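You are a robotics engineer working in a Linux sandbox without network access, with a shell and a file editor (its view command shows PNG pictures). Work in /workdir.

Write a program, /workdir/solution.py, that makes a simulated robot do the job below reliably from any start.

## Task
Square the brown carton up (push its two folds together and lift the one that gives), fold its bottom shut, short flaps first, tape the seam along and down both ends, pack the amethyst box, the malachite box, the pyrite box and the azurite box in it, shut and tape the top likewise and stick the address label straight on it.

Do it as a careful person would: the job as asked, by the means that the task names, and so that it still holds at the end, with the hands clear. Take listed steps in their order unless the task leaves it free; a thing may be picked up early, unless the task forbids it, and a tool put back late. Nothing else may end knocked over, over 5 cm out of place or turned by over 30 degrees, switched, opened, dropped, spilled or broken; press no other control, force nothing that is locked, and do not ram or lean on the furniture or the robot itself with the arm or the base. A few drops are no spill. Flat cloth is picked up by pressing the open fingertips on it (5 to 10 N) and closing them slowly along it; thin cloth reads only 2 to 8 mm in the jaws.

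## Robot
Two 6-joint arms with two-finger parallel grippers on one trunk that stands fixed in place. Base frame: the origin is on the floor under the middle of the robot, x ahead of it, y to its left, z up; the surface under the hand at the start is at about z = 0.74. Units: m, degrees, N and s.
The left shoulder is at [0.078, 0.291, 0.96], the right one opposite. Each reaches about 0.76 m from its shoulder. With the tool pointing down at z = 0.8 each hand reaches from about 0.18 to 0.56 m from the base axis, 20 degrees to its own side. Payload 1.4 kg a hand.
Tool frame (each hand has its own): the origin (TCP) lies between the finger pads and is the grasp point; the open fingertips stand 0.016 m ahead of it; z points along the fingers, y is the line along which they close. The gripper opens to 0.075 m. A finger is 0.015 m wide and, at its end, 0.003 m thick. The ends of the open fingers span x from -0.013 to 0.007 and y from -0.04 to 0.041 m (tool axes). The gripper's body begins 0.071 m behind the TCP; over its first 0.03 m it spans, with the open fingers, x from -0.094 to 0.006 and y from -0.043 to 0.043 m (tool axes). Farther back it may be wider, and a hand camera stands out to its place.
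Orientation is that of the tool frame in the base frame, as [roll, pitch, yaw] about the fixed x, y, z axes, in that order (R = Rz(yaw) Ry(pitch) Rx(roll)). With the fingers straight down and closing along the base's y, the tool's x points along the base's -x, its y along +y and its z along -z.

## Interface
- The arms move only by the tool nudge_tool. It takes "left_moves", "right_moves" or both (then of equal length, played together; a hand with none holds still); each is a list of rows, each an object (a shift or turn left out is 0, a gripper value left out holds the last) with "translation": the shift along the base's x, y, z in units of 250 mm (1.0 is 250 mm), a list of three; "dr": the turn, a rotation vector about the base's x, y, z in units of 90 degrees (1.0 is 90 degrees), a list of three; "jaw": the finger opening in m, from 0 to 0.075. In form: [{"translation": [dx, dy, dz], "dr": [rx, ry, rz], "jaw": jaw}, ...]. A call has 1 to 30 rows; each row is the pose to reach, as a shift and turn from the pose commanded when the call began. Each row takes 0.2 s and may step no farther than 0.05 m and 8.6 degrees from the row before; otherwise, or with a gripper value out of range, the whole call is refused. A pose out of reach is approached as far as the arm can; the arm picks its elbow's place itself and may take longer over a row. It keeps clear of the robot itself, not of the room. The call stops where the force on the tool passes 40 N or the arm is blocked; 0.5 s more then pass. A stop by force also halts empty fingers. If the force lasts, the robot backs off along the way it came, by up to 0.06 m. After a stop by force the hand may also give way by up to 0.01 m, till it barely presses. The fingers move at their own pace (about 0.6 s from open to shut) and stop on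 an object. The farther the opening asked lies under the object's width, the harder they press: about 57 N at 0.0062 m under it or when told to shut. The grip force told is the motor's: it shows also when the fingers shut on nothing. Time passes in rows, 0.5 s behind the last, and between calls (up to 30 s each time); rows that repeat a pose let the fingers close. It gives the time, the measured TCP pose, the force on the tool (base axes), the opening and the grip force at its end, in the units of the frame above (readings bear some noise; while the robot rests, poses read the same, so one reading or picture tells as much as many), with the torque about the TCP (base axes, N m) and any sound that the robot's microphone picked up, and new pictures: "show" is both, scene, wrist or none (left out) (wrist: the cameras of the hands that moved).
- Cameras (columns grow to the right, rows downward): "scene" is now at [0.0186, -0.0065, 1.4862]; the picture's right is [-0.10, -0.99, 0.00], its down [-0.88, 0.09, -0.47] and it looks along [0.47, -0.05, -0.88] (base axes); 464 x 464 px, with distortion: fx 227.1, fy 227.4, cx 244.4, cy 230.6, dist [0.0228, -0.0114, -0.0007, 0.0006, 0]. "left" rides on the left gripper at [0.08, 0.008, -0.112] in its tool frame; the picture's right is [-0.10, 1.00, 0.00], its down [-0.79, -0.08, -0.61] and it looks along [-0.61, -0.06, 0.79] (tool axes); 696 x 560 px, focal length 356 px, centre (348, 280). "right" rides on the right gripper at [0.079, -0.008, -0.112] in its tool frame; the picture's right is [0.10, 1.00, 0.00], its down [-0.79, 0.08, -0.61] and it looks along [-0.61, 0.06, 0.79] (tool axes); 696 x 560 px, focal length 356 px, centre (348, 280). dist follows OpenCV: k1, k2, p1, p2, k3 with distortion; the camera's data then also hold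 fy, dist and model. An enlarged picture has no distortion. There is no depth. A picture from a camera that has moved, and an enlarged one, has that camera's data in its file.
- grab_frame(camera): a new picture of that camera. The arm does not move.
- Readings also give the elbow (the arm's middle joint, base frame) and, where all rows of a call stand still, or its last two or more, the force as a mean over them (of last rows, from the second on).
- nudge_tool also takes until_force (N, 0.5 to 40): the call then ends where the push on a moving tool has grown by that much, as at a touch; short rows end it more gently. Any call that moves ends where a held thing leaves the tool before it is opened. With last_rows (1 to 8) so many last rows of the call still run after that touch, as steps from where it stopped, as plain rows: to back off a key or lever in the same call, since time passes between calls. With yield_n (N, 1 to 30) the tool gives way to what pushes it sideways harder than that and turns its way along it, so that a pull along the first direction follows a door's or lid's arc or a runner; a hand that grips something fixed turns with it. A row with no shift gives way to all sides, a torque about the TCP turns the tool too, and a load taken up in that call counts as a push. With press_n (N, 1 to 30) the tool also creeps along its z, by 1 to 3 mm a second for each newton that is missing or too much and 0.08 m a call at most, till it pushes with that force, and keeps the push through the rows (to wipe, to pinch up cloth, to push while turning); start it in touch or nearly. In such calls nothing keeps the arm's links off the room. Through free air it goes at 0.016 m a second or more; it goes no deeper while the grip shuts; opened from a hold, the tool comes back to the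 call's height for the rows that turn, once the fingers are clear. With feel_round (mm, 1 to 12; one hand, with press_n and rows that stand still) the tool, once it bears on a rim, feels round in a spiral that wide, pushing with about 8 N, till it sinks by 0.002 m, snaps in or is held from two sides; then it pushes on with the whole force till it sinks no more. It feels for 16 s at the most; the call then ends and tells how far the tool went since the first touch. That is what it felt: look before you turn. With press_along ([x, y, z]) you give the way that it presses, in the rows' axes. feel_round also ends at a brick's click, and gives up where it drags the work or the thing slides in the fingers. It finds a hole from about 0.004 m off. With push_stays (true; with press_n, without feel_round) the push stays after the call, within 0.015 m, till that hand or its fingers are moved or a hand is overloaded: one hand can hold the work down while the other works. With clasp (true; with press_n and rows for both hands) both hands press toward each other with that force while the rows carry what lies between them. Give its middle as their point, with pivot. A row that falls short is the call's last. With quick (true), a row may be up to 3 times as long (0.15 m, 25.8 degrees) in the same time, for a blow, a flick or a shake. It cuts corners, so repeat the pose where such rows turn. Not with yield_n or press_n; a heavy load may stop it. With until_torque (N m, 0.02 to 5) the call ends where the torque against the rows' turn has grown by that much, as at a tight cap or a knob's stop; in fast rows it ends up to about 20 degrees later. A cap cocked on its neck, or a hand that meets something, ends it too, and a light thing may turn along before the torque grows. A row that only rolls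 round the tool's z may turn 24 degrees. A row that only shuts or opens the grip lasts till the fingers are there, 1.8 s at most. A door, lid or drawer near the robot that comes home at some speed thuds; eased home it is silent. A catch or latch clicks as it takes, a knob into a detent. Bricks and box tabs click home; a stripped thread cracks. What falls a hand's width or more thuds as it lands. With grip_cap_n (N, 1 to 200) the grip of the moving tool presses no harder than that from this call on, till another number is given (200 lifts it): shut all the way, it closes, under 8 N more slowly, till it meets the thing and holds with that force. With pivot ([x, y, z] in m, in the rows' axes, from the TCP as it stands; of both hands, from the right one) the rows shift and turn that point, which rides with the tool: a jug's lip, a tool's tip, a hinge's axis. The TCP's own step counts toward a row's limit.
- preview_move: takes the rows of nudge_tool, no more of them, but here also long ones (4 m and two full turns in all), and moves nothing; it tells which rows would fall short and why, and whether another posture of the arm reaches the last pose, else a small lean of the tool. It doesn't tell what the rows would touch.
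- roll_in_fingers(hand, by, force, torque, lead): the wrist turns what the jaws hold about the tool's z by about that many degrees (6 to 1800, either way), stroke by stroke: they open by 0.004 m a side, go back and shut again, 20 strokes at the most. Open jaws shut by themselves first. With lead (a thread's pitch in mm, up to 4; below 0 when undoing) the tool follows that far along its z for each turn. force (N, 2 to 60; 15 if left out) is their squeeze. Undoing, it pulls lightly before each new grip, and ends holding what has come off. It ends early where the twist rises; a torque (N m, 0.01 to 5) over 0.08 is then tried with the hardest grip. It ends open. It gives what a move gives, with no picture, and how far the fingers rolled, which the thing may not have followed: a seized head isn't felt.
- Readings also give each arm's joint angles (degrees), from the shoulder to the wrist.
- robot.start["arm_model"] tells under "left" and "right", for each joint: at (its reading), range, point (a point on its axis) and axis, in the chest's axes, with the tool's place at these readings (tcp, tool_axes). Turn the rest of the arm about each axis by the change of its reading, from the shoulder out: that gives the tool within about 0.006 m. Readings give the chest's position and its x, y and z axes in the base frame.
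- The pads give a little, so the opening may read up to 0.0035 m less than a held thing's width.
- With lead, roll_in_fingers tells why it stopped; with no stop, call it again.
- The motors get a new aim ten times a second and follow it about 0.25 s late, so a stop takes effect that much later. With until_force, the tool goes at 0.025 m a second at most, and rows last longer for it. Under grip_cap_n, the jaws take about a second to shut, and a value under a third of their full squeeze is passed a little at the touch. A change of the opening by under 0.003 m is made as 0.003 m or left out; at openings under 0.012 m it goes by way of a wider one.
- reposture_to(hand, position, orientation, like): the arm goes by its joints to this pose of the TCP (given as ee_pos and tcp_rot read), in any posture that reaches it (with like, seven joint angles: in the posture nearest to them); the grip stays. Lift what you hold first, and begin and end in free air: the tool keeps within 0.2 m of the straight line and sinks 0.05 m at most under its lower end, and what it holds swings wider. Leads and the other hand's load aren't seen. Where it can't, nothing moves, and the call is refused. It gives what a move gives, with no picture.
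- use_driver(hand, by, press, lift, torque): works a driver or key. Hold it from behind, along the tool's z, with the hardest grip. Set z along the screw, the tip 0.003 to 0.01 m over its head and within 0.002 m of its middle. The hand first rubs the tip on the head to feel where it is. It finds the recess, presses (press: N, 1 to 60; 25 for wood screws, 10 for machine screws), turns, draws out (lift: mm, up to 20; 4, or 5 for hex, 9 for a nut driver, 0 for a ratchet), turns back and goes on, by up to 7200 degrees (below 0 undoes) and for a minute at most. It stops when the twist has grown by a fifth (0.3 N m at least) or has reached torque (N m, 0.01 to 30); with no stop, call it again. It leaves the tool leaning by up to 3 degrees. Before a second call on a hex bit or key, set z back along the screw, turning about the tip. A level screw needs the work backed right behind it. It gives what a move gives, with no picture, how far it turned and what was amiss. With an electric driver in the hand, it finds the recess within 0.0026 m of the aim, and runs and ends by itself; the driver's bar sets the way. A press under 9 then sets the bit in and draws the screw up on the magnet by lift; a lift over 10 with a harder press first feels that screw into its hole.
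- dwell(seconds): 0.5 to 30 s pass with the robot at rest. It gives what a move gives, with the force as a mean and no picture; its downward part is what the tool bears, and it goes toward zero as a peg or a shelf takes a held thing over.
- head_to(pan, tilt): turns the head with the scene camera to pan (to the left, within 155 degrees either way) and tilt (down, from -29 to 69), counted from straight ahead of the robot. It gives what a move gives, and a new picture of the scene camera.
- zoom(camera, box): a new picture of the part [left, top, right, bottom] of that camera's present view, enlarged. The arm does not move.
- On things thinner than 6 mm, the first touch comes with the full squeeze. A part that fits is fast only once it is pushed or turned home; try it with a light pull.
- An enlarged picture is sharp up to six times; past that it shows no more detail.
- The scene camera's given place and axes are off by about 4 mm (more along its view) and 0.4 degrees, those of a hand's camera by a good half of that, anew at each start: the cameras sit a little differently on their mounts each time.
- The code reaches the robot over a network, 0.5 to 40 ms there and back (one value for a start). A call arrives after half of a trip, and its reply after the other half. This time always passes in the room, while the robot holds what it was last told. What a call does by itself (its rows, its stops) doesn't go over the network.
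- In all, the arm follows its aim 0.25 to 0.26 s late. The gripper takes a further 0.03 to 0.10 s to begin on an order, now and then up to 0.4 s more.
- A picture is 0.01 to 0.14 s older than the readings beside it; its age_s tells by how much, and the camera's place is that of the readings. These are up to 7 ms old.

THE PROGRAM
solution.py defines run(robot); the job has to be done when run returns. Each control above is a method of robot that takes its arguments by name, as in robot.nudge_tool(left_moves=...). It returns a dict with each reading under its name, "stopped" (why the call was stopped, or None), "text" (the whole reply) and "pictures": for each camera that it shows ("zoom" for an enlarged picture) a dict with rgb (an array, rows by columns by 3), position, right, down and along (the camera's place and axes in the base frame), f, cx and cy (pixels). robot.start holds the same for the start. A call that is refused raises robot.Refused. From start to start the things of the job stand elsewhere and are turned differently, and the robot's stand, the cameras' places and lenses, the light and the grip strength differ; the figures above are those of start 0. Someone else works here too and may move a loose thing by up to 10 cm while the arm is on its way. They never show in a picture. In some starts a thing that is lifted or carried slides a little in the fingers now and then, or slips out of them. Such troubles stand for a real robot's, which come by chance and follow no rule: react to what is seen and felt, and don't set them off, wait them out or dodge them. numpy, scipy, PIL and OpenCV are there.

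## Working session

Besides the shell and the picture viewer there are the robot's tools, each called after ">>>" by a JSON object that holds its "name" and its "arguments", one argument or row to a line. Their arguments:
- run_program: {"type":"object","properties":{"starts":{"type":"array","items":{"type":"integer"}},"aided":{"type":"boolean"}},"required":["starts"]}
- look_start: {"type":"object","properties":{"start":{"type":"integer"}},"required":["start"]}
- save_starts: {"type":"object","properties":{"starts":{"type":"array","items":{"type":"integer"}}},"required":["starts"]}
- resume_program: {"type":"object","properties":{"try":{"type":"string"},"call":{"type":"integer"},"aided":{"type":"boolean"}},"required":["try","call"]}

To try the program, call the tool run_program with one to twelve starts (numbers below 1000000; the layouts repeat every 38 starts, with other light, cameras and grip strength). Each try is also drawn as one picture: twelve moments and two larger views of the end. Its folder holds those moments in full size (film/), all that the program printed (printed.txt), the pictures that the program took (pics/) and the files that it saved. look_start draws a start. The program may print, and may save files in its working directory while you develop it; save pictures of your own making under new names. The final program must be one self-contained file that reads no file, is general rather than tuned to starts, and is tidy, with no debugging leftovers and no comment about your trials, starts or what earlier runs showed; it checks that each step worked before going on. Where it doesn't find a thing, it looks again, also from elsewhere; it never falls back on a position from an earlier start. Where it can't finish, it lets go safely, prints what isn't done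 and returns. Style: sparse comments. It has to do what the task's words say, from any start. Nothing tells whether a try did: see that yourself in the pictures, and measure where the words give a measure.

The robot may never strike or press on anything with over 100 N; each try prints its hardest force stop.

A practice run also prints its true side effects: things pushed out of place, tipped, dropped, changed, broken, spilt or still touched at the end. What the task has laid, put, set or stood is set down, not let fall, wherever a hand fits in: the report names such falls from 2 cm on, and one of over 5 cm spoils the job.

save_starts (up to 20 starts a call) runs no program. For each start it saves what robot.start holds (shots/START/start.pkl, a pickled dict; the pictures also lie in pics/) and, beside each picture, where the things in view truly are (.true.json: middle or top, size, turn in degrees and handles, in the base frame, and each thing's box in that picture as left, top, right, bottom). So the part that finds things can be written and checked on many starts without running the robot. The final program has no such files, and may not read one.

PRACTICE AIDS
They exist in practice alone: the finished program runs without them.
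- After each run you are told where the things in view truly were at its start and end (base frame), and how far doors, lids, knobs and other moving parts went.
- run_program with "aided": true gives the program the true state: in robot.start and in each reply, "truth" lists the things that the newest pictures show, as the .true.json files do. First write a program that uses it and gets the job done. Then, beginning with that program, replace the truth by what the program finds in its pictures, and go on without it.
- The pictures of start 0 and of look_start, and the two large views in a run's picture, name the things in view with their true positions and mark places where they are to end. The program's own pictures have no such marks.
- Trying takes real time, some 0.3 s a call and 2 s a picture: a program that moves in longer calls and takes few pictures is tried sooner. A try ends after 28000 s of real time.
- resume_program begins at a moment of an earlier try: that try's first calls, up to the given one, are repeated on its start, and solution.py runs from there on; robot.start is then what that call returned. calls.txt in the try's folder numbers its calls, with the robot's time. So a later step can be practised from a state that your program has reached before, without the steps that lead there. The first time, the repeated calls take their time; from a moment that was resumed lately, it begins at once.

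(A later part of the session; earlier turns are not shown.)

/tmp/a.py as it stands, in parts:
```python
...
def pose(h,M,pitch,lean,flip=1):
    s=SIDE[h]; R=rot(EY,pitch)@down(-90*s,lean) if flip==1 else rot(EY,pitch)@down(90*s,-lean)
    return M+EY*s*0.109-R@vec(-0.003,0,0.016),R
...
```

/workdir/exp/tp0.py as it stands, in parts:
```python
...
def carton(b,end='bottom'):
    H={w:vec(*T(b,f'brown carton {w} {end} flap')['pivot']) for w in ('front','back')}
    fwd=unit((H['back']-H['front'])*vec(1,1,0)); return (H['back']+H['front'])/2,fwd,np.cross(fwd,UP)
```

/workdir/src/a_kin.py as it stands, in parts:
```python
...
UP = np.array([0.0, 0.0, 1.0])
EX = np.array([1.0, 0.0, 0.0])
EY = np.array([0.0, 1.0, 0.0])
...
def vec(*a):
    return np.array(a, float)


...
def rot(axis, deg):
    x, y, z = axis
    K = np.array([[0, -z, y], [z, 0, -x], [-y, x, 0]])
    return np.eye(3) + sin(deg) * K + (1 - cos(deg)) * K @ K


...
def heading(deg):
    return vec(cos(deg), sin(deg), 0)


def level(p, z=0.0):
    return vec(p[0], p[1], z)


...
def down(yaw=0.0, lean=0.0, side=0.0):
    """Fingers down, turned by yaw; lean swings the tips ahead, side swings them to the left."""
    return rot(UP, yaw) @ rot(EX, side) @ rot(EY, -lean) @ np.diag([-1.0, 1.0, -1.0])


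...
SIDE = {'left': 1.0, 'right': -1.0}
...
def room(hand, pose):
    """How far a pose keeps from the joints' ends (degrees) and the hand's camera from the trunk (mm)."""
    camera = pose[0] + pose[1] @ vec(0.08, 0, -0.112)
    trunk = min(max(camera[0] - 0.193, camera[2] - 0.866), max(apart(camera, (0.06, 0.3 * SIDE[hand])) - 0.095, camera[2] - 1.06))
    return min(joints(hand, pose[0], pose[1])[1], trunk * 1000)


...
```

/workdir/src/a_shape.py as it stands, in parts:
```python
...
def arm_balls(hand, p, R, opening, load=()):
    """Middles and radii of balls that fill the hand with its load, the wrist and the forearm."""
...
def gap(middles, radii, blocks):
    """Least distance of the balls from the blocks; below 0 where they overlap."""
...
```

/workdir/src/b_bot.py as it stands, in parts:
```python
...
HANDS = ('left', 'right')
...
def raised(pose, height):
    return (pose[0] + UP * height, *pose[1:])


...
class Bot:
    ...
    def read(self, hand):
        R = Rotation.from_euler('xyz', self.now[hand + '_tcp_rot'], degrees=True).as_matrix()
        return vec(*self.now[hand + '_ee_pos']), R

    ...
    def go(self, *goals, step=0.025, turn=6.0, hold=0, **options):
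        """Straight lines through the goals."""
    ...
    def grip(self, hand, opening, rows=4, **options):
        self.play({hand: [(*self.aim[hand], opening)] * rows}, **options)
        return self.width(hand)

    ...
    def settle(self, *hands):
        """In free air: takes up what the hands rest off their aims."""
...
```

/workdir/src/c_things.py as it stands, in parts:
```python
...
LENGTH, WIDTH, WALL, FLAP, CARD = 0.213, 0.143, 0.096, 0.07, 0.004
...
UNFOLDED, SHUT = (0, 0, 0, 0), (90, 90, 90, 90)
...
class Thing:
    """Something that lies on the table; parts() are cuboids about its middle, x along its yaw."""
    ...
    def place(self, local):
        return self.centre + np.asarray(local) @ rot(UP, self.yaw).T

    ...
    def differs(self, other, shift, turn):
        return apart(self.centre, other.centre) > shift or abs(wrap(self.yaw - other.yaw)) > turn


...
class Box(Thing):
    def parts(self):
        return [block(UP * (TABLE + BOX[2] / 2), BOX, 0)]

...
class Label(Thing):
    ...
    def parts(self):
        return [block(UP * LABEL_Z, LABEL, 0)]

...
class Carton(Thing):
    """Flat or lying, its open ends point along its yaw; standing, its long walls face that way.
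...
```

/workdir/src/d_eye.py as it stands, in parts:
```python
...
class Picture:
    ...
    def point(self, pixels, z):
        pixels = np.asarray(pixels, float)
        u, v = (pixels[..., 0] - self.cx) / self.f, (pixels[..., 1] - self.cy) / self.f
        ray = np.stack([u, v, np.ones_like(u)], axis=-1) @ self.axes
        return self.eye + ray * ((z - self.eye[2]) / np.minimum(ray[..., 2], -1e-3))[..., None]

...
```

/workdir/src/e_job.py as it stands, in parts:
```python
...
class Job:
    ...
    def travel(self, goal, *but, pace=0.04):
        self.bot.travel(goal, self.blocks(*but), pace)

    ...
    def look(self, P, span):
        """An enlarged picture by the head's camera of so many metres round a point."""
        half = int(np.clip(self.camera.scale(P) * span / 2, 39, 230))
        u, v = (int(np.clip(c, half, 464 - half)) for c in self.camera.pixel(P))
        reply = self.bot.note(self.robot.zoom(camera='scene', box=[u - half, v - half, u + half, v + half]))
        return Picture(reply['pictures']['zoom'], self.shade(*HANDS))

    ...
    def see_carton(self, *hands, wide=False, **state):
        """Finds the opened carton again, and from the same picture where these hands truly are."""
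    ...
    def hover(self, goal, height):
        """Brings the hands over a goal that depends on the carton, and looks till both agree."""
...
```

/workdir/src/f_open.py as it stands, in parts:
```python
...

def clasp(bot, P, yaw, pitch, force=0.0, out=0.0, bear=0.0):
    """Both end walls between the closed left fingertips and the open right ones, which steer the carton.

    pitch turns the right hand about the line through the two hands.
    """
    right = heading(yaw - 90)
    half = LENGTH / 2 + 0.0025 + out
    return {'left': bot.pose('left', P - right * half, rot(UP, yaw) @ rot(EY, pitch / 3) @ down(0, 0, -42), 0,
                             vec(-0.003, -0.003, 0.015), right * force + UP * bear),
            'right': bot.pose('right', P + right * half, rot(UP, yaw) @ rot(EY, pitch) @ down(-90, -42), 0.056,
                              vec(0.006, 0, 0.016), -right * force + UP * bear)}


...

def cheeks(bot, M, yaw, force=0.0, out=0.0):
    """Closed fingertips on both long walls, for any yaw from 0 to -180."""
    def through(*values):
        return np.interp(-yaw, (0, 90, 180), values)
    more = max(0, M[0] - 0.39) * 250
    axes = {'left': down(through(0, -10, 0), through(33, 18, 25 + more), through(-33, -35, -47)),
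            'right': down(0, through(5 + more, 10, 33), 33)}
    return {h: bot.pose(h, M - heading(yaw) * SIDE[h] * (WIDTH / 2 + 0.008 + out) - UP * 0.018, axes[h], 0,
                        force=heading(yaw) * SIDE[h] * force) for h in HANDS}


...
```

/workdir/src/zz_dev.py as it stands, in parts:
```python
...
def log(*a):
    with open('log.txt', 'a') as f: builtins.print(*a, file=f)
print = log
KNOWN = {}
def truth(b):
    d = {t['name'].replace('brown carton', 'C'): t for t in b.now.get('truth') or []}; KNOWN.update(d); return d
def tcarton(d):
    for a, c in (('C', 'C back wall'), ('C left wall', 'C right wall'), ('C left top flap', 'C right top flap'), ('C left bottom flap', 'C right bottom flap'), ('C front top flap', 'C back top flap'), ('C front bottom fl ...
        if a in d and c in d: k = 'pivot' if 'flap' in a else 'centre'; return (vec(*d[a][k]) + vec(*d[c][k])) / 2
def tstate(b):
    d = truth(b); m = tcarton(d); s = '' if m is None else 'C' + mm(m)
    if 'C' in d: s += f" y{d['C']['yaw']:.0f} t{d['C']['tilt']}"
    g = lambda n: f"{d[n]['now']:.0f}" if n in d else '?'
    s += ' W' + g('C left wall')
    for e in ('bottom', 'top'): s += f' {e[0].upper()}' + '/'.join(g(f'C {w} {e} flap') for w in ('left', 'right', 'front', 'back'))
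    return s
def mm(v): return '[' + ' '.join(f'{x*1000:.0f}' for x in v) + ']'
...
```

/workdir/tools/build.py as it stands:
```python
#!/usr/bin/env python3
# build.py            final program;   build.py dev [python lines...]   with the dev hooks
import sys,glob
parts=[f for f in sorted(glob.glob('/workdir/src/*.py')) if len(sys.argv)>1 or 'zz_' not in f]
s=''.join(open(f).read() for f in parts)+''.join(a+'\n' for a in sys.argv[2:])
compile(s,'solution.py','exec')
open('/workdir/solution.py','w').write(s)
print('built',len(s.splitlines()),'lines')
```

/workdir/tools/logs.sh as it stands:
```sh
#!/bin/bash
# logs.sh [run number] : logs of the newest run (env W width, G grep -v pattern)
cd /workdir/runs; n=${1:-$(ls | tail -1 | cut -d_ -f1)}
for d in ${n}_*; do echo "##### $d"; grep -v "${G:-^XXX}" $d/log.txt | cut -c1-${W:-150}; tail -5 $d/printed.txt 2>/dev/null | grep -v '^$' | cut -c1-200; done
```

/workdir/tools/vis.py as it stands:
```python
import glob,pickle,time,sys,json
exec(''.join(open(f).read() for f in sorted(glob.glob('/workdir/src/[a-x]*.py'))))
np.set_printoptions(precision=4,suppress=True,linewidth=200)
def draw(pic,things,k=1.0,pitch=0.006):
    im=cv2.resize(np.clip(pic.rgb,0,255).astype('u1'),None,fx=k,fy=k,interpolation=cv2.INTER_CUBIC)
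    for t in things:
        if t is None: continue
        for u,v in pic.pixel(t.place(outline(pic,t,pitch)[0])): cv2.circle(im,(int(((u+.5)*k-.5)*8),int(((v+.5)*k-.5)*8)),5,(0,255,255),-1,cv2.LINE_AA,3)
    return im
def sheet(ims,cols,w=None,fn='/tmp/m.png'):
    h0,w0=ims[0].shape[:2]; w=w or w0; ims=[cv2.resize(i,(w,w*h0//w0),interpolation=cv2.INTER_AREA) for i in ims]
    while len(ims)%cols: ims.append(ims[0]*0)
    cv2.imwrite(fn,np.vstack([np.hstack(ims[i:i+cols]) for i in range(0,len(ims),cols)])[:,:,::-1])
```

```bash
cd /workdir && for f in st1 st2 fr cl1 cl2; do echo "#### $f"; cat exp/$f.py; done; for n in 050 051 052 053 054 055 056; do W=140 tools/logs.sh $n | grep -A14 '== 2' | head -14; done
```

```text
#### st1

def run(robot):
    b=Bot(robot); restore(b,'016_start4')
    C=(0.43,-0.08,0.84)
    b.move(left=[shift(b,'left',(0,0.02,0.03)),shift(b,'left',(-0.02,0.05,0.17))],right=[shift(b,'right',(0,-0.05,0.1))])
    st(b,'off')
    f=TF(b,'back bottom flap')
    R0=frame(heading(-20),UP); R=rot(EY,25)@R0; z=R[:,2]
    H=vec(*f['pivot']); P=H+rot(EY,25)@vec(-0.045,0,0)
    b.swing(left=(P-z*0.06+UP*0.06,R,0.075),right=(vec(0.3,-0.42,1.0),down(0),0))
    b.move(left=[(P-z*0.06-UP*0.025,R),(P-UP*0.012,R)],step=0.015); snap(b,C,90,'at')
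    b.move(left=[(P,R,0.04)]); b.grip('left',0,6,grip_cap_n=30); snap(b,C,90,'pinched')
    b.move(left=[(P+UP*0.16,R)]); snap(b,C,90,'lifted')
    M=rot(UP,90)@rot(EY,90)
    Q=vec(0.44,-0.03,0.74+0.236-0.025)
    b.swing(left=(Q+UP*0.04,M@R0)); snap(b,C,90,'hang')
    b.move(left=[(Q,M@R0)],step=0.01); snap(b,C,90,'stand')
    for t in b.now['truth']:
        if 'bottom' in t['name']: print(t['name'],t['pivot'],t['axis'],t['centre'])
#### st2

def run(robot):
    b=Bot(robot); restore(b,'023_start4')
    C=(0.39,0.02,0.9)
    R0=frame(heading(-20),UP); R1=rot(UP,90)@rot(EY,90)@R0
    b.move(left=[(vec(0.33,0.0,1.03),rot(UP,30)@rot(EY,60)@R0),(vec(0.33,0.12,1.02),rot(UP,60)@rot(EY,90)@R0),(vec(0.40,0.09,1.01),R1)]); st(b,'hang',['left']); flaps(b)
    f=TF(b,'back bottom flap'); 
    p=b.aim['left'][0]-UP*(f['pivot'][2]-0.910)
    b.move(left=[(p,R1)],step=0.01); snap(b,C,70,'stand'); flaps(b)
    f=TF(b,'back bottom flap'); H=vec(*f['pivot']); a=unit(vec(*f['axis'])*vec(1,1,0)); a*=np.sign(a[0]); v=np.cross(a,UP)
    BL=H-a*0.105
    def pt(th,fold,r,s=0.085):
        d=v*np.sin(np.radians(th))-a*np.cos(np.radians(th)); n=np.cross(UP,d); n*=np.sign(n@a)
        return BL+d*s+r*(UP*np.cos(np.radians(fold))+n*np.sin(np.radians(fold)))
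    R=rot(EY,-35)@rot(EX,25)@down(0)
    b.swing(right=tp(pt(48,0,0.02)+vec(-0.04,-0.03,0.05),R,0))
    b.move(right=[tp(pt(48,0,0.02)+vec(-0.03,-0.02,0),R)]); st(b,'pre')
    for th,fo,r in ((50,0,0.02),(70,10,0.02),(90,20,0.02),(95,30,0.03),(92,50,0.04),(90,70,0.04),(90,90,0.04),(90,110,0.04),(90,130,0.04)):
        b.move(right=[tp(pt(th,fo,r),R)],step=0.01); st(b,f'{th} {fo}',['right'])
        if fo in(30,90,130): snap(b,C,70)
    b.move(right=[tp(pt(90,130,0.04)+UP*0.12,R)],step=0.02); snap(b,C,70,'off')
#### fr

def run(robot):
    b=Bot(robot); rng=np.random.default_rng(1); out=[]
    for k in range(70):
        g={}
        for h in HANDS:
            s=SIDE[h]
            while True:
                if k%5==0: p=vec(rng.uniform(.28,.5),s*rng.uniform(.13,.35),rng.uniform(.9,1.02)); R=down(rng.uniform(-40,40),rng.uniform(0,60),-s*rng.uniform(0,40))
                else:
                    sc=rng.choice([0.003,0.01,0.03]); p=b.aim[h][0]+rng.normal(0,sc,3); R=from_rotvec(rng.normal(0,sc*3,3))@b.aim[h][1]
                if joints(h,p,R)[1]>8 and p[2]>0.89 and s*p[1]>0.12: break
            g[h]=(p,R)
        if k%5==0: b.swing(**g)
        else: b.move(**{h:[v] for h,v in g.items()},step=0.012)
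        out.append({h:(joints(h,*b.aim[h])[0],b.angles(h),b.aim[h][0],b.read(h)[0],joints(h,*b.read(h))[0],b.force(h)) for h in HANDS})
    pickle.dump(out,open('fr.pkl','wb'))
#### cl1

def run(robot):
    b=Bot(robot); restore(b,'028_start4','030_start4')
    m,e,a=tube(b); e=heading(yaw_of(e)); print(m,e,a); fwd=np.cross(UP,e); C=(0.43,-0.12,0.84)
    P=m-fwd*0.033; sig=35
    def both(P,psi,f,off=0): return {h:loaded(h,*clasp(h,P-(e if h=='left' else -e)*off,e,sig,psi),(e if h=='left' else -e)*f+UP*0.35*(f>1)) for h in HANDS}
    g=both(P+UP*0.1,-45,0,0.04); b.swing(**{h:(*g[h],0) for h in g})
    b.move(**{h:[v] for h,v in both(P,-45,0,0.015).items()}); st(b,'pre')
    b.move(**{h:[v] for h,v in both(P,-45,4).items()},step=0.01); snap(b,C,80,'clasp',True)
    for z,psi in ((0.02,-45),(0.06,-45),(0.11,-45),(0.11,-20),(0.11,5)):
        b.move(**{h:[v] for h,v in both(P+UP*z,psi,4).items()},step=0.015,turn=5); ts(b,f'{z} {psi}')
    snap(b,C,80,'up',True)
    for f in (3,2):
        b.move(**{h:[v] for h,v in both(P+UP*z,psi,f).items()},step=0.015,turn=5); ts(b,f'{f}')
    for z in (0.095,0.08,0.07):
        b.move(**{h:[v] for h,v in both(P+UP*z,psi,3).items()},step=0.01,turn=5); ts(b,f'{z}')
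    b.move(**{h:[v] for h,v in both(P+UP*z,psi,0,0.03).items()},step=0.01); snap(b,C,80,'free',True); ts(b,'end')
#### cl2

def run(robot):
    b=Bot(robot); restore(b,'028_start4','030_start4')
    m,e,a=tube(b); e=heading(yaw_of(e)); fwd=np.cross(UP,e); C=(0.42,-0.15,0.88)
    P=m-fwd*0.033; sig=35
    def both(P,psi,f,off=0): return {h:loaded(h,*clasp(h,P-(e if h=='left' else -e)*off,e,sig,psi),(e if h=='left' else -e)*f+UP*0.35*(f>1)) for h in HANDS}
    g=both(P+UP*0.1,-35,0,0.04); b.swing(**{h:(*g[h],0) for h in g})
    mv(b,both(P,-35,0,0.015)); b.settle(*HANDS); st(b,'pre')
    mv(b,both(P,-35,3.5),step=0.01); st(b,'clasp')
    P=P+fwd*0.03
    for z,psi in ((0.06,-35),(0.11,-25),(0.11,-5),(0.078,-5)):
        mv(b,both(P+UP*z,psi,3.5),step=0.015,turn=5); print(z,psi,tube(b),th(b))
    mv(b,both(P+UP*z,psi,0,0.03),step=0.01); snap(b,C,70,'free',True)
    H={h:vec(*T(b,f'brown carton {h} bottom flap')['pivot']) for h in HANDS}; e=unit(H['right']-H['left']); fwd=np.cross(UP,e); n={'left':e,'right':-e}
    sh=lambda a:{h:fold_pose(H[h]-fwd*0.02,n[h],a,down(yaw_of(fwd),8,-15*SIDE[h]),h=h) for h in HANDS}
    g=sh(-25); b.move(**{h:[(b.aim[h][0]+UP*0.04,b.aim[h][1]),g[h]] for h in g}); b.settle(*HANDS)
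    for a in (0,20,40,60,80,100,120,140):
        mv(b,sh(a),step=0.01); st(b,f'{a}')
        if a in (60,140): snap(b,C,70,'',True)
    b.move(**{h:[shift(b,h,UP*0.04),shift(b,h,UP*0.11-n[h]*0.06)] for h in HANDS},step=0.01); snap(b,C,70,'free',True)
== 2 stand_up t=56.4
  62 see see_carton<hover<take_by_ends<stand_ [360 -142] y2 sc0.46 err[1 1] C[354 -144 814] y-88 t0 W92 B-0/0/0/0 T1/0/?/?
FAILED Trouble('a move ended early: left hand out of reach, approached as far as the arm can')
C[354 -144 814] y-88 t0 W92 B-0/0/0/0 T1/0/?/?
##### 051_start4
== 0 survey t=0.0
  cam [3 -4] flat [425 -103] 1 False spot [370 -70] edge 0.29 gun [458 -403] 11
== 1 square_up t=5.8
FAILED Trouble('the carton did not open')
C[434 -85 822] y-89 t26 W2 B0/?/0/0 T0/?/0/0
##### 051_start7
== 0 survey t=0.0
  cam [1 5] flat [460 -143] 13 True spot [350 -140] edge 0.28 gun [479 -500] 35
== 1 square_up t=4.5
== 2 stand_up t=57.9
  63 see see_carton<hover<stand_up [389 -157] y-3 sc0.51 err[-0 -5] C[390 -147 814] y87 t0 W92 B0/0/?/0 T1/0/?/0
end 71.9 C[389 -154 838] W67 B0/0/?/0 T1/0/1/0
== 2 stand_up t=56.4
  62 see see_carton<hover<stand_up [360 -141] y2 sc0.47 err[1 2] C[354 -144 814] y-88 t0 W92 B-0/0/0/0 T1/0/?/?
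left (array([ 46.151,  15.91 , 142.994, -26.739,  88.424,  37.896]), np.float64(32.005592188096756)) left hand would fall short: row 1 (row 
right (array([-19.971,   7.023, 147.127,   7.994,  44.827, -26.249]), np.float64(27.87326855479759)) every row is in reach
t: 62.6
left_ee_pos: [0.3073, -0.0006, 0.8386]
left_tcp_rot: [-145.0, 34.9, -177.8]
left_force: [0.4, 0.7, 0.9]
left_wrist_torque: [-0.01, 0.02, -0.03]
left_width: 0.0
left_grasp_force: 41.3
left_joint angles: [45.7, 11.4, 0.0, 142.4, -21.5, 87.9, 37.5]
left_elbow: [0.11, 0.2479, 1.219]
left hand out of reach, approached as far as the arm can: row 2 (row 2: the arm would meet the robot's body; short by 0.019 m and 0.0 degree
== 2 stand_up t=57.6
  64 see see_carton<hover<take_by_ends<tip_ov [360 -142] y2 s-2 sc0.54 err[1 -0] C[354 -143 814] y-88 t0 W92 B-0/0/?/0 T1/0/?/0
  78 see see_carton<stand_up<DO None sc0.12 err C[343 -130 806] y-87 t0 W63 B-0/-0/?/0 T1/-0/?/0
  78 see see_carton<see_carton<stand_up<DO None sc0.13 err C[343 -129 806] y-87 t0 W63 B-0/-0/?/0 T1/-0/?/0
  TROUBLE the carton is not as expected
FAILED Trouble('the carton is not as expected')
C[343 -129 806] y-87 t0 W63 B-0/-0/?/0 T1/-0/?/0
##### 055_start4
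== 0 survey t=0.0
  cam [3 -4] flat [424 -103] 1 False spot [370 -70] edge 0.29 gun [458 -404] 11
== 1 square_up t=5.7
  58 see see_carton<square_up<DO [409 -126] y0 s-3 sc0.56 err[-2 -3] C[414 -126 814] y-90 t0 W? B?/0/0/0 T?/0/?/?
== 2 stand_up t=57.8
  64 see see_carton<hover<take_by_ends<tip_ov [409 -123] y1 s0 sc0.57 err[-2 -0] C[414 -126 814] y-90 t0 W92 B-0/0/?/0 T-0/0/?/?
== 2 stand_up t=57.8
  63 see see_carton<hover<take_by_ends<stand_ [410 -123] y1 s0 sc0.56 err[-1 -0] C[414 -126 814] y-90 t0 W92 B-0/0/?/0 T-0/0/?/?
4.5 l[411 -13 812] e[4 13 -10] F[ 0.  4. -0.] r[409 -233 811] e[4 -13 -7] F[ 1. -4. -0.] C[415 -126 814] y-90 t0 W90 B-0/0/
  0.012 l[412 -13 823] e[4 13 -14] F[0. 4. 1.] r[409 -233 821] e[3 -13 -10] F[ 1. -4. -2.] C[414 -126 818] y-90 t3 W88 B-0/0/
  0.024 l[414 -14 837] e[6 12 -12] F[ 1.  3. -1.] r[410 -233 834] e[4 -14 -10] F[ 0. -4. -1.] C[414 -127 825] y-89 t6 W84 B-0/0/
  off l[412 0 807] e[-2 -2 -3] F[ 2. -1. -2.] r[411 -245 812] e[-0 0 0] F[-3.  2.  0.] C[414 -126 814] y-89 t0 W88 B-0/0/
7 l[409 -13 812] e[6 22 -17] F[-1.  7. -0.] r[409 -231 815] e[8 -21 -8] F[ 2. -8.  0.] C[414 -126 814] y-89 t0 W89 B-0/0/
  0.012 l[412 -13 823] e[8 23 -21] F[ 0.  6. -2.] r[408 -230 825] e[6 -20 -10] F[ 0. -7.  0.] C[415 -126 818] y-89 t3 W87 B-0/0/
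  0.024 l[413 -14 837] e[9 22 -19] F[ 0.  6. -1.] r[409 -231 837] e[7 -20 -11] F[ 0. -6. -0.] C[415 -126 824] y-89 t6 W83 B-0/0/
  off l[412 -1 806] e[-2 -3 -3] F[ 1. -1.  1.] r[410 -244 813] e[-1 1 0] F[-2.  1.  0.] C[415 -126 814] y-89 t0 W89 B-0/0/
10 l[408 -14 815] e[11 32 -23] F[ 0. 11. -0.] r[409 -231 817] e[12 -29 -10] F[ 1. -9.  2.] C[416 -126 814] y-88 t0 W89 B-0/0/
  0.012 l[411 -13 823] e[13 33 -30] F[ 0.  9. -1.] r[409 -229 826] e[12 -29 -15] F[-0. -9. -2.] C[417 -125 818] y-89 t2 W86 B-0/0/
  0.024 l[411 -15 836] e[14 32 -29] F[-1.  9. -2.] r[411 -230 839] e[13 -29 -13] F[ 1. -9.  0.] C[418 -126 824] y-88 t6 W82 B-0/0/
  off l[413 1 808] e[-0 -1 -1] F[ 1. -2. -3.] r[411 -245 813] e[-1 0 1] F[-2. -0.  1.] C[418 -126 814] y-88 t0 W88 B-0/0/
```

```bash
cd /workdir && cat > /tmp/x.py <<'E'
def test(job):
    b=job.bot
    def cl(P,yaw,L,at,force=0.0,out=0.0):
        right=heading(yaw-90); half=LENGTH/2+0.0025+out
        return {'left':b.pose('left',P-right*half,rot(UP,yaw)@L,0,at,right*force),'right':b.pose('right',P+right*half,rot(UP,yaw)@down(0,0,40),0,vec(-0.003,0.003,0.015),-right*force)}
    for side,tw in ((15,0),(22,0),(35,0),(48,0),(55,0),(65,0),(38,15),(38,30),(38,50),(38,70),(38,-15),(38,-30),(38,-50),(38,-70),(25,-30),(25,30),(52,-30),(52,30)):
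        L=down(0,0,-side)@rot(UP,tw); n=L.T@-EY
        at=vec(np.clip(n[0]*0.05,-0.008,0.007),-0.003,0.0155)
        d=truth(b); P=tcarton(d)-KNOWN['cam']; P[2]=0.8135; yaw=d['C']['yaw']+90 if 'C' in d else 0
        if min(room(h,p) for h,p in cl(P,yaw,L,at,4.5).items())<2: log(side,tw,'reach'); continue
        job.travel({h:raised(p,0.01) for h,p in cl(P,yaw,L,at,out=0.03).items()},job.carton)
        b.go(cl(P,yaw,L,at,out=0.015)); b.settle(*HANDS); b.go(cl(P,yaw,L,at),cl(P,yaw,L,at,4.5),step=0.008)
        z0=[b.point(h)[2] for h in HANDS]
        b.go(cl(P+UP*0.03,yaw,L,at,4.5),step=0.012); job.look(P,0.4); d=truth(b)
        zs=[next((d[k][f][2] for k,f in ((f'C {h} wall','centre'),(f'C {h} top flap','pivot'),(f'C {h} bottom flap','pivot')) if k in d),np.nan)-0.814 for h in HANDS]
        log(side,tw,n.round(2),'hands',mm([b.point(h)[2]-z for h,z in zip(HANDS,z0)]),'walls',mm(zs))
        b.go(cl(P,yaw,L,at,4.5),cl(level(job.spot,P[2])+vec(0.03,-0.03,0),0,L,at,4.5),step=0.012); P=level(job.spot,P[2])+vec(0.03,-0.03,0); b.go(cl(P,0,L,at),cl(P,0,L,at,out=0.03),step=0.012)
        job.look(P,0.4)
STEPS=(survey,square_up,test)
E
python3 tools/build.py dev "$(cat /tmp/x.py)"
```

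```text
built 1312 lines
```

>>> {"name": "resume_program", "arguments": {
  "try": "055_start4",
  "call": 31,
  "aided": true
}}

```text
start 4: the program ran to its end; ended at 214 s after 154 calls; force stops 0; side effects: none; picture: runs/060_start4/film.png
truly, at the start (base frame, m): brown carton middle [0.43, -0.035, 0.742], turned -90.0 degrees; amethyst box middle [0.335, 0.172, 0.757], turned -85.0 degrees; brown carton inside top [0.387, -0.035, 0.813], turned -90.0 degrees; malachite box middle [0.328, 0.37, 0.757], turned -53.0 degrees; pyrite box middle [0.577, 0.111, 0.757], turned 16.0 degrees; azurite box middle [0.462, 0.319, 0.757], turned -9.0 degrees; address label middle [0.56, 0.22, 0.815], turned -90.0 degrees; brown carton left bottom flap middle [0.35, 0.0, 0.748], turned to 0.0 degrees (shut 90.0, open 0.0); brown carton front bottom flap middle [0.346, -0.035, 0.742], turned to 0.0 degrees (shut 90.0, open 0.0); brown carton left wall middle [0.429, 0.0, 0.748], turned to 2.0 degrees (shut 90.0, open 0.0); brown carton back bottom flap middle [0.346, -0.175, 0.751], turned to 0.0 degrees (shut 90.0, open 0.0); brown carton back wall middle [0.43, -0.175, 0.751], turned to 178.0 degrees (shut 90.0, open 0.0); brown carton left top flap middle [0.509, 0.0, 0.748], turned to 0.0 degrees (shut 90.0, open 0.0); brown carton front top flap middle [0.513, -0.035, 0.742], turned to 0.0 degrees (shut 90.0, open 0.0); label feeder middle [0.586, 0.22, 0.777], turned -90.0 degrees; brown carton back top flap middle [0.513, -0.175, 0.751], turned to 0.0 degrees (shut 90.0, open 0.0)
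truly, at the end (base frame, m): brown carton middle [0.411, -0.065, 0.742], turned -92.0 degrees; amethyst box middle [0.335, 0.172, 0.757], turned -85.0 degrees; malachite box middle [0.328, 0.37, 0.757], turned -53.0 degrees; pyrite box middle [0.577, 0.111, 0.757], turned 16.0 degrees; azurite box middle [0.462, 0.319, 0.757], turned -9.0 degrees; address label middle [0.56, 0.22, 0.815], turned -90.0 degrees; brown carton left wall middle [0.414, 0.01, 0.807], turned to 63.4 degrees (shut 90.0, open 0.0); brown carton right wall middle [0.407, -0.203, 0.805], turned to 63.4 degrees (shut 90.0, open 0.0); brown carton left bottom flap middle [0.334, 0.013, 0.807], turned to 0.0 degrees (shut 90.0, open 0.0); brown carton right bottom flap middle [0.327, -0.2, 0.805], turned to -0.0 degrees (shut 90.0, open 0.0); brown carton right top flap middle [0.487, -0.205, 0.806], turned to 1.3 degrees (shut 90.0, open 0.0); brown carton left top flap middle [0.494, 0.007, 0.807], turned to 0.1 degrees (shut 90.0, open 0.0); brown carton back wall middle [0.409, -0.128, 0.871], turned to 116.6 degrees (shut 90.0, open 0.0); brown carton front bottom flap middle [0.328, -0.062, 0.742], turned to 0.1 degrees (shut 90.0, open 0.0); brown carton back bottom flap middle [0.325, -0.125, 0.871], turned to 0.0 degrees (shut 90.0, open 0.0); brown carton back top flap middle [0.493, -0.131, 0.871], turned to 0.0 degrees (shut 90.0, open 0.0)
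truly, parts that move: brown carton left bottom flap turns from 90 (shut) to 0 (open) degrees: 0 at the start, 0 to 0 on the way, 0 at the end; brown carton front bottom flap turns from 90 (shut) to 0 (open) degrees: 0 at the start, 0 to 0.1 on the way, 0.1 at the end; brown carton left wall turns from 90 (shut) to 0 (open) degrees: 2 at the start, 2 to 92 on the way, 63.4 at the end; brown carton back bottom flap turns from 90 (shut) to 0 (open) degrees: 0 at the start, 0 to 0 on the way, 0 at the end; brown carton back wall turns from 90 (shut) to 0 (open) degrees: 178 at the start, 88 to 178 on the way, 116.6 at the end; brown carton left top flap turns from 90 (shut) to 0 (open) degrees: 0 at the start, 0 to 0.1 on the way, 0.1 at the end; brown carton front top flap turns from 90 (shut) to 0 (open) degrees: 0 at the start, 0 to 0 on the way, 0 at the end; brown carton back top flap turns from 90 (shut) to 0 (open) degrees: 0 at the start, 0 to 0 on the way, 0 at the end
```

```bash
cd /workdir && W=170 tools/logs.sh
```

```text
##### 060_start4
resumed /workdir/runs/059_start4/ck_02.pkl
== 2 test t=57.8
15 0 [ 0.   -0.97  0.26] hands [23 27] walls [23 26]
22 0 [ 0.   -0.93  0.37] hands [23 29] walls [22 28]
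35 0 [ 0.   -0.82  0.57] hands [23 25] walls [22 24]
48 0 [ 0.   -0.67  0.74] hands [28 28] walls [0 27]
55 0 [ 0.   -0.57  0.82] hands [28 27] walls [-3 21]
65 0 [ 0.   -0.42  0.91] hands [26 27] walls [-3 21]
38 15 [-0.2  -0.76  0.62] hands [26 27] walls [-4 21]
38 30 [-0.39 -0.68  0.62] hands [28 29] walls [-4 22]
38 50 [-0.6  -0.51  0.62] hands [27 28] walls [-4 20]
38 70 [-0.74 -0.27  0.62] hands [30 28] walls [-4 21]
38 -15 [ 0.2  -0.76  0.62] hands [28 26] walls [-4 19]
38 -30 [ 0.39 -0.68  0.62] hands [28 28] walls [-3 20]
38 -50 [ 0.6  -0.51  0.62] hands [26 28] walls [-3 20]
38 -70 [ 0.74 -0.27  0.62] hands [27 28] walls [-4 21]
25 -30 [ 0.45 -0.78  0.42] hands [27 27] walls [-4 20]
25 30 [-0.45 -0.78  0.42] hands [27 27] walls [-3 20]
52 -30 [ 0.31 -0.53  0.79] hands [26 26] walls [-3 17]
52 30 [-0.31 -0.53  0.79] hands [29 28] walls [-3 20]
end 214.2 C[410 -96 806] y-92 t0 W63 B0/-0/0/0 T0/1/?/0
```

```bash
cd /workdir && cat > /tmp/x.py <<'E'
def test(job):
    b=job.bot
    def cl(P,yaw,L,at,force=0.0,out=0.0):
        right=heading(yaw-90); half=LENGTH/2+0.0025+out
        return {'left':b.pose('left',P-right*half-UP*0.018,rot(UP,yaw)@L,jaw,at,right*force),'right':b.pose('right',P+right*half,rot(UP,yaw)@down(0,0,30),0,vec(-0.003,0.003,0.015),-right*force)}
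    for side,tw,jaw in ((8,0,0),(30,12,0),(30,25,0),(30,45,0),(30,70,0),(30,-12,0),(30,-25,0),(30,-45,0),(30,-70,0),(18,-25,0),(18,25,0),(45,0,0),(52,0,0),(62,0,0),(50,30,0),(50,-30,0),(45,90,0),(45,90,0.05),(60,90,0.05)):
        L=down(0,0,-side)@rot(UP,tw); n=L.T@-EY
        at=vec(np.clip(n[0]*0.05,-0.008,0.007),-0.003*(jaw==0),0.0155)
        d=truth(b); P=tcarton(d)-KNOWN['cam']; P[2]=0.8135; yaw=d['C']['yaw']+90 if 'C' in d else 0; w0=tstate(b)[:30]
        if min(room(h,p) for h,p in cl(P,yaw,L,at,4.5).items())<2: log(side,tw,'reach'); continue
        job.travel({h:raised(p,0.01) for h,p in cl(P,yaw,L,at,out=0.03).items()},job.carton)
        b.go(cl(P,yaw,L,at,out=0.015)); b.settle(*HANDS); b.go(cl(P,yaw,L,at),cl(P,yaw,L,at,4),step=0.008)
        z0=[b.point(h)[2] for h in HANDS]
        b.go(cl(P+UP*0.02,yaw,L,at,4),step=0.012); job.look(P,0.4); d=truth(b)
        zs=[next((d[k][f][2] for k,f in ((f'C {h} wall','centre'),(f'C {h} top flap','pivot'),(f'C {h} bottom flap','pivot')) if k in d),np.nan)-0.814 for h in HANDS]
        log(side,tw,jaw,n.round(2),'hands',mm([b.point(h)[2]-z for h,z in zip(HANDS,z0)]),'walls',mm(zs),w0[-8:])
        P2=level(job.spot,P[2])+vec(0.03,-0.03,0); b.go(cl(P,yaw,L,at,4),cl(P2,0,L,at,3),cl(P2,0,L,at),cl(P2,0,L,at,out=0.03),step=0.012)
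        job.look(P,0.4)
STEPS=(survey,square_up,test)
E
python3 tools/build.py dev "$(cat /tmp/x.py)"
```

```text
built 1312 lines
```

>>> {"name": "resume_program", "arguments": {
  "try": "055_start4",
  "call": 31,
  "aided": true
}}

```text
start 4: the program ran to its end; ended at 206 s after 142 calls; force stops 0; side effects: none; picture: runs/061_start4/film.png
truly, at the start (base frame, m): brown carton middle [0.43, -0.035, 0.742], turned -90.0 degrees; amethyst box middle [0.335, 0.172, 0.757], turned -85.0 degrees; brown carton inside top [0.387, -0.035, 0.813], turned -90.0 degrees; malachite box middle [0.328, 0.37, 0.757], turned -53.0 degrees; pyrite box middle [0.577, 0.111, 0.757], turned 16.0 degrees; azurite box middle [0.462, 0.319, 0.757], turned -9.0 degrees; address label middle [0.56, 0.22, 0.815], turned -90.0 degrees; brown carton left bottom flap middle [0.35, 0.0, 0.748], turned to 0.0 degrees (shut 90.0, open 0.0); brown carton front bottom flap middle [0.346, -0.035, 0.742], turned to 0.0 degrees (shut 90.0, open 0.0); brown carton left wall middle [0.429, 0.0, 0.748], turned to 2.0 degrees (shut 90.0, open 0.0); brown carton back bottom flap middle [0.346, -0.175, 0.751], turned to 0.0 degrees (shut 90.0, open 0.0); brown carton back wall middle [0.43, -0.175, 0.751], turned to 178.0 degrees (shut 90.0, open 0.0); brown carton left top flap middle [0.509, 0.0, 0.748], turned to 0.0 degrees (shut 90.0, open 0.0); brown carton front top flap middle [0.513, -0.035, 0.742], turned to 0.0 degrees (shut 90.0, open 0.0); label feeder middle [0.586, 0.22, 0.777], turned -90.0 degrees; brown carton back top flap middle [0.513, -0.175, 0.751], turned to 0.0 degrees (shut 90.0, open 0.0)
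truly, at the end (base frame, m): amethyst box middle [0.335, 0.172, 0.757], turned -85.0 degrees; malachite box middle [0.328, 0.37, 0.757], turned -53.0 degrees; pyrite box middle [0.577, 0.111, 0.757], turned 16.0 degrees; azurite box middle [0.462, 0.319, 0.757], turned -9.0 degrees; address label middle [0.56, 0.22, 0.815], turned -90.0 degrees; brown carton right wall middle [0.404, -0.214, 0.814], turned to 92.0 degrees (shut 90.0, open 0.0); brown carton left wall middle [0.407, -0.001, 0.814], turned to 92.0 degrees (shut 90.0, open 0.0); brown carton right bottom flap middle [0.324, -0.213, 0.814], turned to 0.0 degrees (shut 90.0, open 0.0); brown carton right top flap middle [0.484, -0.214, 0.813], turned to 1.4 degrees (shut 90.0, open 0.0); brown carton left bottom flap middle [0.327, 0.0, 0.814], turned to -0.0 degrees (shut 90.0, open 0.0); brown carton left top flap middle [0.486, -0.002, 0.814], turned to 1.4 degrees (shut 90.0, open 0.0); brown carton back wall middle [0.405, -0.105, 0.885], turned to 88.0 degrees (shut 90.0, open 0.0); brown carton back bottom flap middle [0.322, -0.104, 0.885], turned to 0.0 degrees (shut 90.0, open 0.0); brown carton back top flap middle [0.489, -0.106, 0.885], turned to 0.0 degrees (shut 90.0, open 0.0); brown carton front bottom flap middle [0.322, -0.109, 0.742], turned to 0.4 degrees (shut 90.0, open 0.0); red tape gun middle [0.464, -0.406, 0.769], turned 10.0 degrees
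truly, parts that move: brown carton left bottom flap turns from 90 (shut) to 0 (open) degrees: 0 at the start, 0 to 0 on the way, -0 at the end; brown carton front bottom flap turns from 90 (shut) to 0 (open) degrees: 0 at the start, 0 to 0.4 on the way, 0.4 at the end; brown carton left wall turns from 90 (shut) to 0 (open) degrees: 2 at the start, 2 to 96.5 on the way, 92 at the end; brown carton back bottom flap turns from 90 (shut) to 0 (open) degrees: 0 at the start, 0 to 0 on the way, 0 at the end; brown carton back wall turns from 90 (shut) to 0 (open) degrees: 178 at the start, 83.5 to 178 on the way, 88 at the end; brown carton left top flap turns from 90 (shut) to 0 (open) degrees: 0 at the start, 0 to 6.7 on the way, 1.4 at the end; brown carton front top flap turns from 90 (shut) to 0 (open) degrees: 0 at the start, 0 to 0 on the way, 0 at the end; brown carton back top flap turns from 90 (shut) to 0 (open) degrees: 0 at the start, 0 to 0 on the way, 0 at the end
```

```bash
cd /workdir && W=170 tools/logs.sh
```

```text
##### 061_start4
resumed /workdir/runs/060_start4/ck_02.pkl
== 2 test t=57.8
8 0 0 [ 0.   -0.99  0.14] hands [5 15] walls [3 13] 0 W? B?/
30 12 0 [-0.18 -0.85  0.5 ] hands [14 17] walls [13 16] 0 W88 B-
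30 25 0 [-0.37 -0.78  0.5 ] hands [14 17] walls [12 16] 0/0/0/0 
30 45 0 [-0.61 -0.61  0.5 ] hands [14 17] walls [-1 14] 0 W82 B-
30 70 0 [-0.81 -0.3   0.5 ] hands [12 17] walls [-1 10] 0 W78 B-
30 -12 0 [ 0.18 -0.85  0.5 ] hands [11 18] walls [3 16] 0 W76 B-
30 -25 0 [ 0.37 -0.78  0.5 ] hands [14 16] walls [13 15] 0/0/0/0 
30 -45 0 [ 0.61 -0.61  0.5 ] hands [13 16] walls [12 15] 0/0/0/0 
30 -70 0 [ 0.81 -0.3   0.5 ] hands [12 16] walls [3 15] 0/0/0/0 
18 -25 0 [ 0.4  -0.86  0.31] hands [12 17] walls [12 17] 0/0/0/0 
18 25 0 [-0.4  -0.86  0.31] hands [12 16] walls [11 13] 0 W87 B-
45 0 0 [ 0.   -0.71  0.71] hands [12 18] walls [0 16] 0 W77 B-
52 0 0 [ 0.   -0.62  0.79] hands [12 16] walls [6 15] 0/0/0/0 
62 0 0 [ 0.   -0.47  0.88] hands [14 19] walls [9 18] 0/0/0/0 
50 30 0 [-0.32 -0.56  0.77] hands [15 16] walls [6 15] 0/0/0/0 
50 -30 0 [ 0.32 -0.56  0.77] hands [13 18] walls [10 16] 0/0/0/0 
45 90 0 [-0.71 -0.    0.71] hands [16 18] walls [0 16] 0/0/0/0 
45 90 0.05 [-0.71 -0.    0.71] hands [14 17] walls [0 16] 0 W88 B-
60 90 0.05 [-0.5  -0.    0.87] hands [17 16] walls [-1 15] 0 W88 B-
end 205.7 C[406 -108 814] W92 B-0/0/0/0 T1/1/?/0
```

```bash
cd /workdir && cat > /tmp/r.py <<'E'
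exec(open('/workdir/tools/vis.py').read())
class B(Bot):
    def __init__(s): s.offset={h:np.zeros(3) for h in HANDS}; s.load={h:() for h in HANDS}
b=B()
ps=(-35,-25,-15,0,15,25,35)
print(ps)
for (x,y) in ((0.30,0),(0.30,-0.14),(0.33,-0.07),(0.37,-0.07),(0.44,-0.07),(0.42,-0.17),(0.48,-0.05)):
  for h in HANDS:
    s=SIDE[h]; row=[]
    for z in (0.81,0.93):
      for p in ps:
        row.append(f"{min(room(h,b.pose(h,vec(x,y+s*(0.109+o),z),rot(EY,p)@down(0,0,-30*s),0)) for o in (-0.015,0.03)):4.0f}")
      row.append('|')
    print((x,y),h[0],*row)
# clearance of hand to the carton
for stance,off in (('lying',vec(-0.033,0,0)),('bottom up',vec(0,0,0.033)),('bottom up',vec(-0.045,0,-0.01)),('upright',vec(0,0,0.033)),('upright',vec(0,0,0))):
  c=Carton(vec(0.37,-0.07,0),0,stance); bl=[(c.place(m),h,R) for m,h,R in c.parts()]
  for side in (22,26,30,34):
    print(stance,off,side,[round(1000*gap(*[k[[i for i in range(len(k)) if i not in (7,8,17,18)]] for k in arm_balls('left',*b.pose('left',c.middle+off+EY*0.109,rot(EY,p)@down(0,0,-side),0,vec(0,-0.003,0.015))[:2],0)],bl)) for p in ps])
E
python3 /tmp/r.py
```

```text
(-35, -25, -15, 0, 15, 25, 35)
(0.3, 0) l  -14    8   28   45   46   34   23 |   31   39   48   35   20   11    1 |
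(0.3, 0) r  -14    8   28   45   46   34   23 |   31   39   48   35   20   11    1 |
(0.3, -0.14) l  -14    8   28   53   55   43   31 |   45   52   58   45   31   21   10 |
(0.3, -0.14) r  -14    8   28   46   31   21   12 |   14   24   30   18    6   -1   -9 |
(0.33, -0.07) l    6   16   29   54   47   34   21 |   40   49   54   39   23   12    1 |
(0.33, -0.07) r    6   16   29   52   35   23   12 |   35   44   41   26   11    1   -8 |
(0.37, -0.07) l   33   42   52   59   39   26   11 |   47   56   52   35   17    4   -9 |
(0.37, -0.07) r   27   37   47   48   29   16    4 |   42   52   41   23    6   -5  -16 |
(0.44, -0.07) l   49   59   65   48   24   -3  -33 |   62   60   46   25   -3  -27  -51 |
(0.44, -0.07) r   44   54   58   39   16   -2  -25 |   57   51   37   16   -7  -31  -38 |
(0.42, -0.17) l   58   67   70   49   11  -19  -47 |   70   60   47   22  -18  -43  -66 |
(0.42, -0.17) r   42   52   51   31   10   -5  -29 |   49   39   27    8  -13  -35  -42 |
(0.48, -0.05) l   58   66   63   39   -3  -37  -67 |   69   56   41   15  -32  -59  -84 |
(0.48, -0.05) r   54   59   59   34    5  -23  -54 |   60   50   35   10  -22  -46  -70 |
lying [-0.033  0.     0.   ] 22 [-6, -6, -6, -6, -6, -6, -6]
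lying [-0.033  0.     0.   ] 26 [-1, -1, -1, -1, -1, -1, -1]
lying [-0.033  0.     0.   ] 30 [4, 4, 4, 4, 4, 4, 4]
lying [-0.033  0.     0.   ] 34 [9, 9, 9, 9, 9, 9, 9]
bottom up [0.    0.    0.033] 22 [-6, -6, -6, -6, -6, -6, -6]
bottom up [0.    0.    0.033] 26 [-1, -1, -1, -1, -1, -1, -1]
bottom up [0.    0.    0.033] 30 [4, 4, 4, 4, 4, 4, 4]
bottom up [0.    0.    0.033] 34 [9, 9, 9, 9, 9, 9, 9]
bottom up [-0.045  0.    -0.01 ] 22 [-6, -6, -6, -6, -6, -6, -6]
bottom up [-0.045  0.    -0.01 ] 26 [1, -1, -1, -1, -1, -1, -1]
bottom up [-0.045  0.    -0.01 ] 30 [5, 4, 4, 4, 4, 4, 4]
bottom up [-0.045  0.    -0.01 ] 34 [9, 9, 9, 9, 9, 9, 9]
upright [0.    0.    0.033] 22 [-6, -6, -6, -6, -6, -6, -6]
upright [0.    0.    0.033] 26 [-1, -1, -1, -1, -1, -1, -1]
upright [0.    0.    0.033] 30 [4, 4, 4, 4, 4, 4, 4]
upright [0.    0.    0.033] 34 [9, 9, 9, 9, 9, 9, 9]
upright [0. 0. 0.] 22 [-6, -6, -6, -6, -6, -6, -6]
upright [0. 0. 0.] 26 [-1, -1, -1, -1, -1, -1, -1]
upright [0. 0. 0.] 30 [4, 4, 4, 4, 4, 4, 4]
upright [0. 0. 0.] 34 [9, 9, 9, 9, 9, 9, 9]
```

```bash
cd /workdir && python3 - <<'E'
s=open('src/f_open.py').read()
a=s.index('def clasp('); b=s.index('def cheeks(')
s=s[:a]+'''def clasp(bot, P, yaw, pitch=0.0, force=0.0, out=0.0, bear=0.0):
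    """Closed fingertips on both end walls; pitch turns the hands about the line between them."""
    goal = {}
    for h in HANDS:
        inward = heading(yaw - 90) * SIDE[h]
        goal[h] = bot.pose(h, P - inward * (LENGTH / 2 + 0.0025 + out), rot(UP, yaw) @ rot(EY, pitch) @ down(0, 0, -32 * SIDE[h]), 0,
                           vec(0, -0.003 * SIDE[h], 0.015), inward * force + UP * bear)
    return goal


def take_by_ends(job, grip, pitch, force):
    """Clasps the carton at a point that is counted from its middle, and gives that point."""
    def point():
        return job.carton.middle + rot(UP, job.carton.yaw) @ grip

    def goal(**how):
        return clasp(job.bot, point(), job.carton.yaw, pitch, **how)
    job.hover(lambda: goal(out=0.025), 0.03)
    job.bot.go(goal(out=0.02))
    job.bot.settle(*HANDS)
    job.bot.go(goal(), goal(force=force), step=0.008)
    return point()


def let_go(job, P, yaw, pitch):
    job.bot.go(clasp(job.bot, P, yaw, pitch), clasp(job.bot, P, yaw, pitch, out=0.025), step=0.01)
    job.bot.go(clasp(job.bot, P + UP * 0.03, yaw, pitch, out=0.045))


def tip_over(job, grip, **state):
    """Lifts the carton off its middle, so that it swings a quarter turn, and sets it down on the work spot."""
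    bot, force, before = job.bot, 4.0, job.carton
    first, last = (-22, 6) if grip[0] < 0 else (6, -26)
    start = take_by_ends(job, grip, first, force)
    job.carton = replace(before, centre=job.spot, yaw=0, skew=0, **state)
    low = job.carton.middle + rot(EY, -90 * np.sign(grip[0])) @ grip
    high = level(low, max(low[2] + 0.035, 0.875 if state['stance'] == 'upright' else 0.915))
    bot.go(clasp(bot, level((start + high) / 2, high[2]), job.carton.yaw / 2, first, force, bear=0.35),
           clasp(bot, high, 0, last, force, bear=0.35), step=0.012, turn=4)
    bot.go(clasp(bot, low + UP * 0.012, 0, last, force, bear=0.35), clasp(bot, low, 0, last, force), step=0.008)
    let_go(job, low, 0, last)
    job.see_carton()


def stand_up(job):
    job.front_is_near = not job.carton.turned
    tip_over(job, EX * (-0.033 if job.front_is_near else 0.033), stance='bottom up')
    straighten(job)


def turn_upright(job):
    tip_over(job, vec(-0.045, 0, -0.01), stance='lying')
    tip_over(job, EX * -0.036, stance='upright', flaps=UNFOLDED)
    job.front_is_near = not job.front_is_near
    straighten(job)


def straighten(job):
    """Slides the standing carton back to the work spot, and square, where it has drifted."""
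    for _ in range(2):
        if not job.carton.differs(Thing(job.spot, 0), 0.018, 7) and abs(job.carton.skew) < 7:
            return
        take_by_ends(job, np.zeros(3), 0, 3)
        job.carton = replace(job.carton, centre=job.spot, yaw=0, skew=0)
        job.bot.go(clasp(job.bot, job.carton.middle, 0, 0, 3), step=0.01, turn=3)
        let_go(job, job.carton.middle, 0, 0)
        job.see_carton()


'''+s[b:]
s=s.replace("job.carton.yaw / 2, first","before.yaw / 2, first")
open('src/f_open.py','w').write(s)
E
python3 tools/build.py dev
```

```text
built 1292 lines
```

>>> {"name": "resume_program", "arguments": {
  "try": "055_start4",
  "call": 31,
  "aided": true
}}

```text
start 4: the program ran to its end; ended at 79 s after 12 calls; force stops 0; side effects: none; picture: runs/062_start4/film.png
truly, at the start (base frame, m): brown carton middle [0.43, -0.035, 0.742], turned -90.0 degrees; amethyst box middle [0.335, 0.172, 0.757], turned -85.0 degrees; brown carton inside top [0.387, -0.035, 0.813], turned -90.0 degrees; malachite box middle [0.328, 0.37, 0.757], turned -53.0 degrees; pyrite box middle [0.577, 0.111, 0.757], turned 16.0 degrees; azurite box middle [0.462, 0.319, 0.757], turned -9.0 degrees; address label middle [0.56, 0.22, 0.815], turned -90.0 degrees; brown carton left bottom flap middle [0.35, 0.0, 0.748], turned to 0.0 degrees (shut 90.0, open 0.0); brown carton front bottom flap middle [0.346, -0.035, 0.742], turned to 0.0 degrees (shut 90.0, open 0.0); brown carton left wall middle [0.429, 0.0, 0.748], turned to 2.0 degrees (shut 90.0, open 0.0); brown carton back bottom flap middle [0.346, -0.175, 0.751], turned to 0.0 degrees (shut 90.0, open 0.0); brown carton back wall middle [0.43, -0.175, 0.751], turned to 178.0 degrees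 (shut 90.0, open 0.0); brown carton left top flap middle [0.509, 0.0, 0.748], turned to 0.0 degrees (shut 90.0, open 0.0); brown carton front top flap middle [0.513, -0.035, 0.742], turned to 0.0 degrees (shut 90.0, open 0.0); label feeder middle [0.586, 0.22, 0.777], turned -90.0 degrees; brown carton back top flap middle [0.513, -0.175, 0.751], turned to 0.0 degrees (shut 90.0, open 0.0)
truly, at the end (base frame, m): brown carton middle [0.386, -0.057, 0.742], turned -66.0 degrees; amethyst box middle [0.335, 0.172, 0.757], turned -85.0 degrees; malachite box middle [0.328, 0.37, 0.757], turned -53.0 degrees; pyrite box middle [0.577, 0.111, 0.757], turned 16.0 degrees; azurite box middle [0.462, 0.319, 0.757], turned -9.0 degrees; address label middle [0.56, 0.22, 0.815], turned -90.0 degrees; brown carton right bottom flap middle [0.362, -0.201, 0.811], turned to 0.0 degrees (shut 90.0, open 0.0); brown carton left top flap middle [0.422, 0.059, 0.812], turned to -0.0 degrees (shut 90.0, open 0.0); brown carton left wall middle [0.349, 0.026, 0.812], turned to 76.9 degrees (shut 90.0, open 0.0); brown carton back bottom flap middle [0.322, -0.12, 0.882], turned to 0.1 degrees (shut 90.0, open 0.0); brown carton right wall middle [0.435, -0.169, 0.811], turned to 76.9 degrees (shut 90.0, open 0.0); brown carton back wall middle [0.399, -0.086, 0.882], turned to 103.1 degrees (shut 90.0, open 0.0); brown carton left bottom flap middle [0.276, -0.006, 0.812], turned to 0.0 degrees (shut 90.0, open 0.0); brown carton back top flap middle [0.475, -0.052, 0.882], turned to 0.1 degrees (shut 90.0, open 0.0); brown carton right top flap middle [0.509, -0.137, 0.811], turned to 0.0 degrees (shut 90.0, open 0.0); brown carton front bottom flap middle [0.309, -0.091, 0.743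], turned to 1.2 degrees (shut 90.0, open 0.0)
truly, parts that move: brown carton left bottom flap turns from 90 (shut) to 0 (open) degrees: 0 at the start, 0 to 0 on the way, 0 at the end; brown carton front bottom flap turns from 90 (shut) to 0 (open) degrees: 0 at the start, 0 to 1.2 on the way, 1.2 at the end; brown carton left wall turns from 90 (shut) to 0 (open) degrees: 2 at the start, 2 to 92 on the way, 76.9 at the end; brown carton back bottom flap turns from 90 (shut) to 0 (open) degrees: 0 at the start, 0 to 0.1 on the way, 0.1 at the end; brown carton back wall turns from 90 (shut) to 0 (open) degrees: 178 at the start, 88 to 178 on the way, 103.1 at the end; brown carton left top flap turns from 90 (shut) to 0 (open) degrees: 0 at the start, 0 to 0 on the way, -0 at the end; brown carton front top flap turns from 90 (shut) to 0 (open) degrees: 0 at the start, 0 to 0 on the way, 0 at the end; brown carton back top flap turns from 90 (shut) to 0 (open) degrees: 0 at the start, 0 to 0.1 on the way, 0.1 at the end
```

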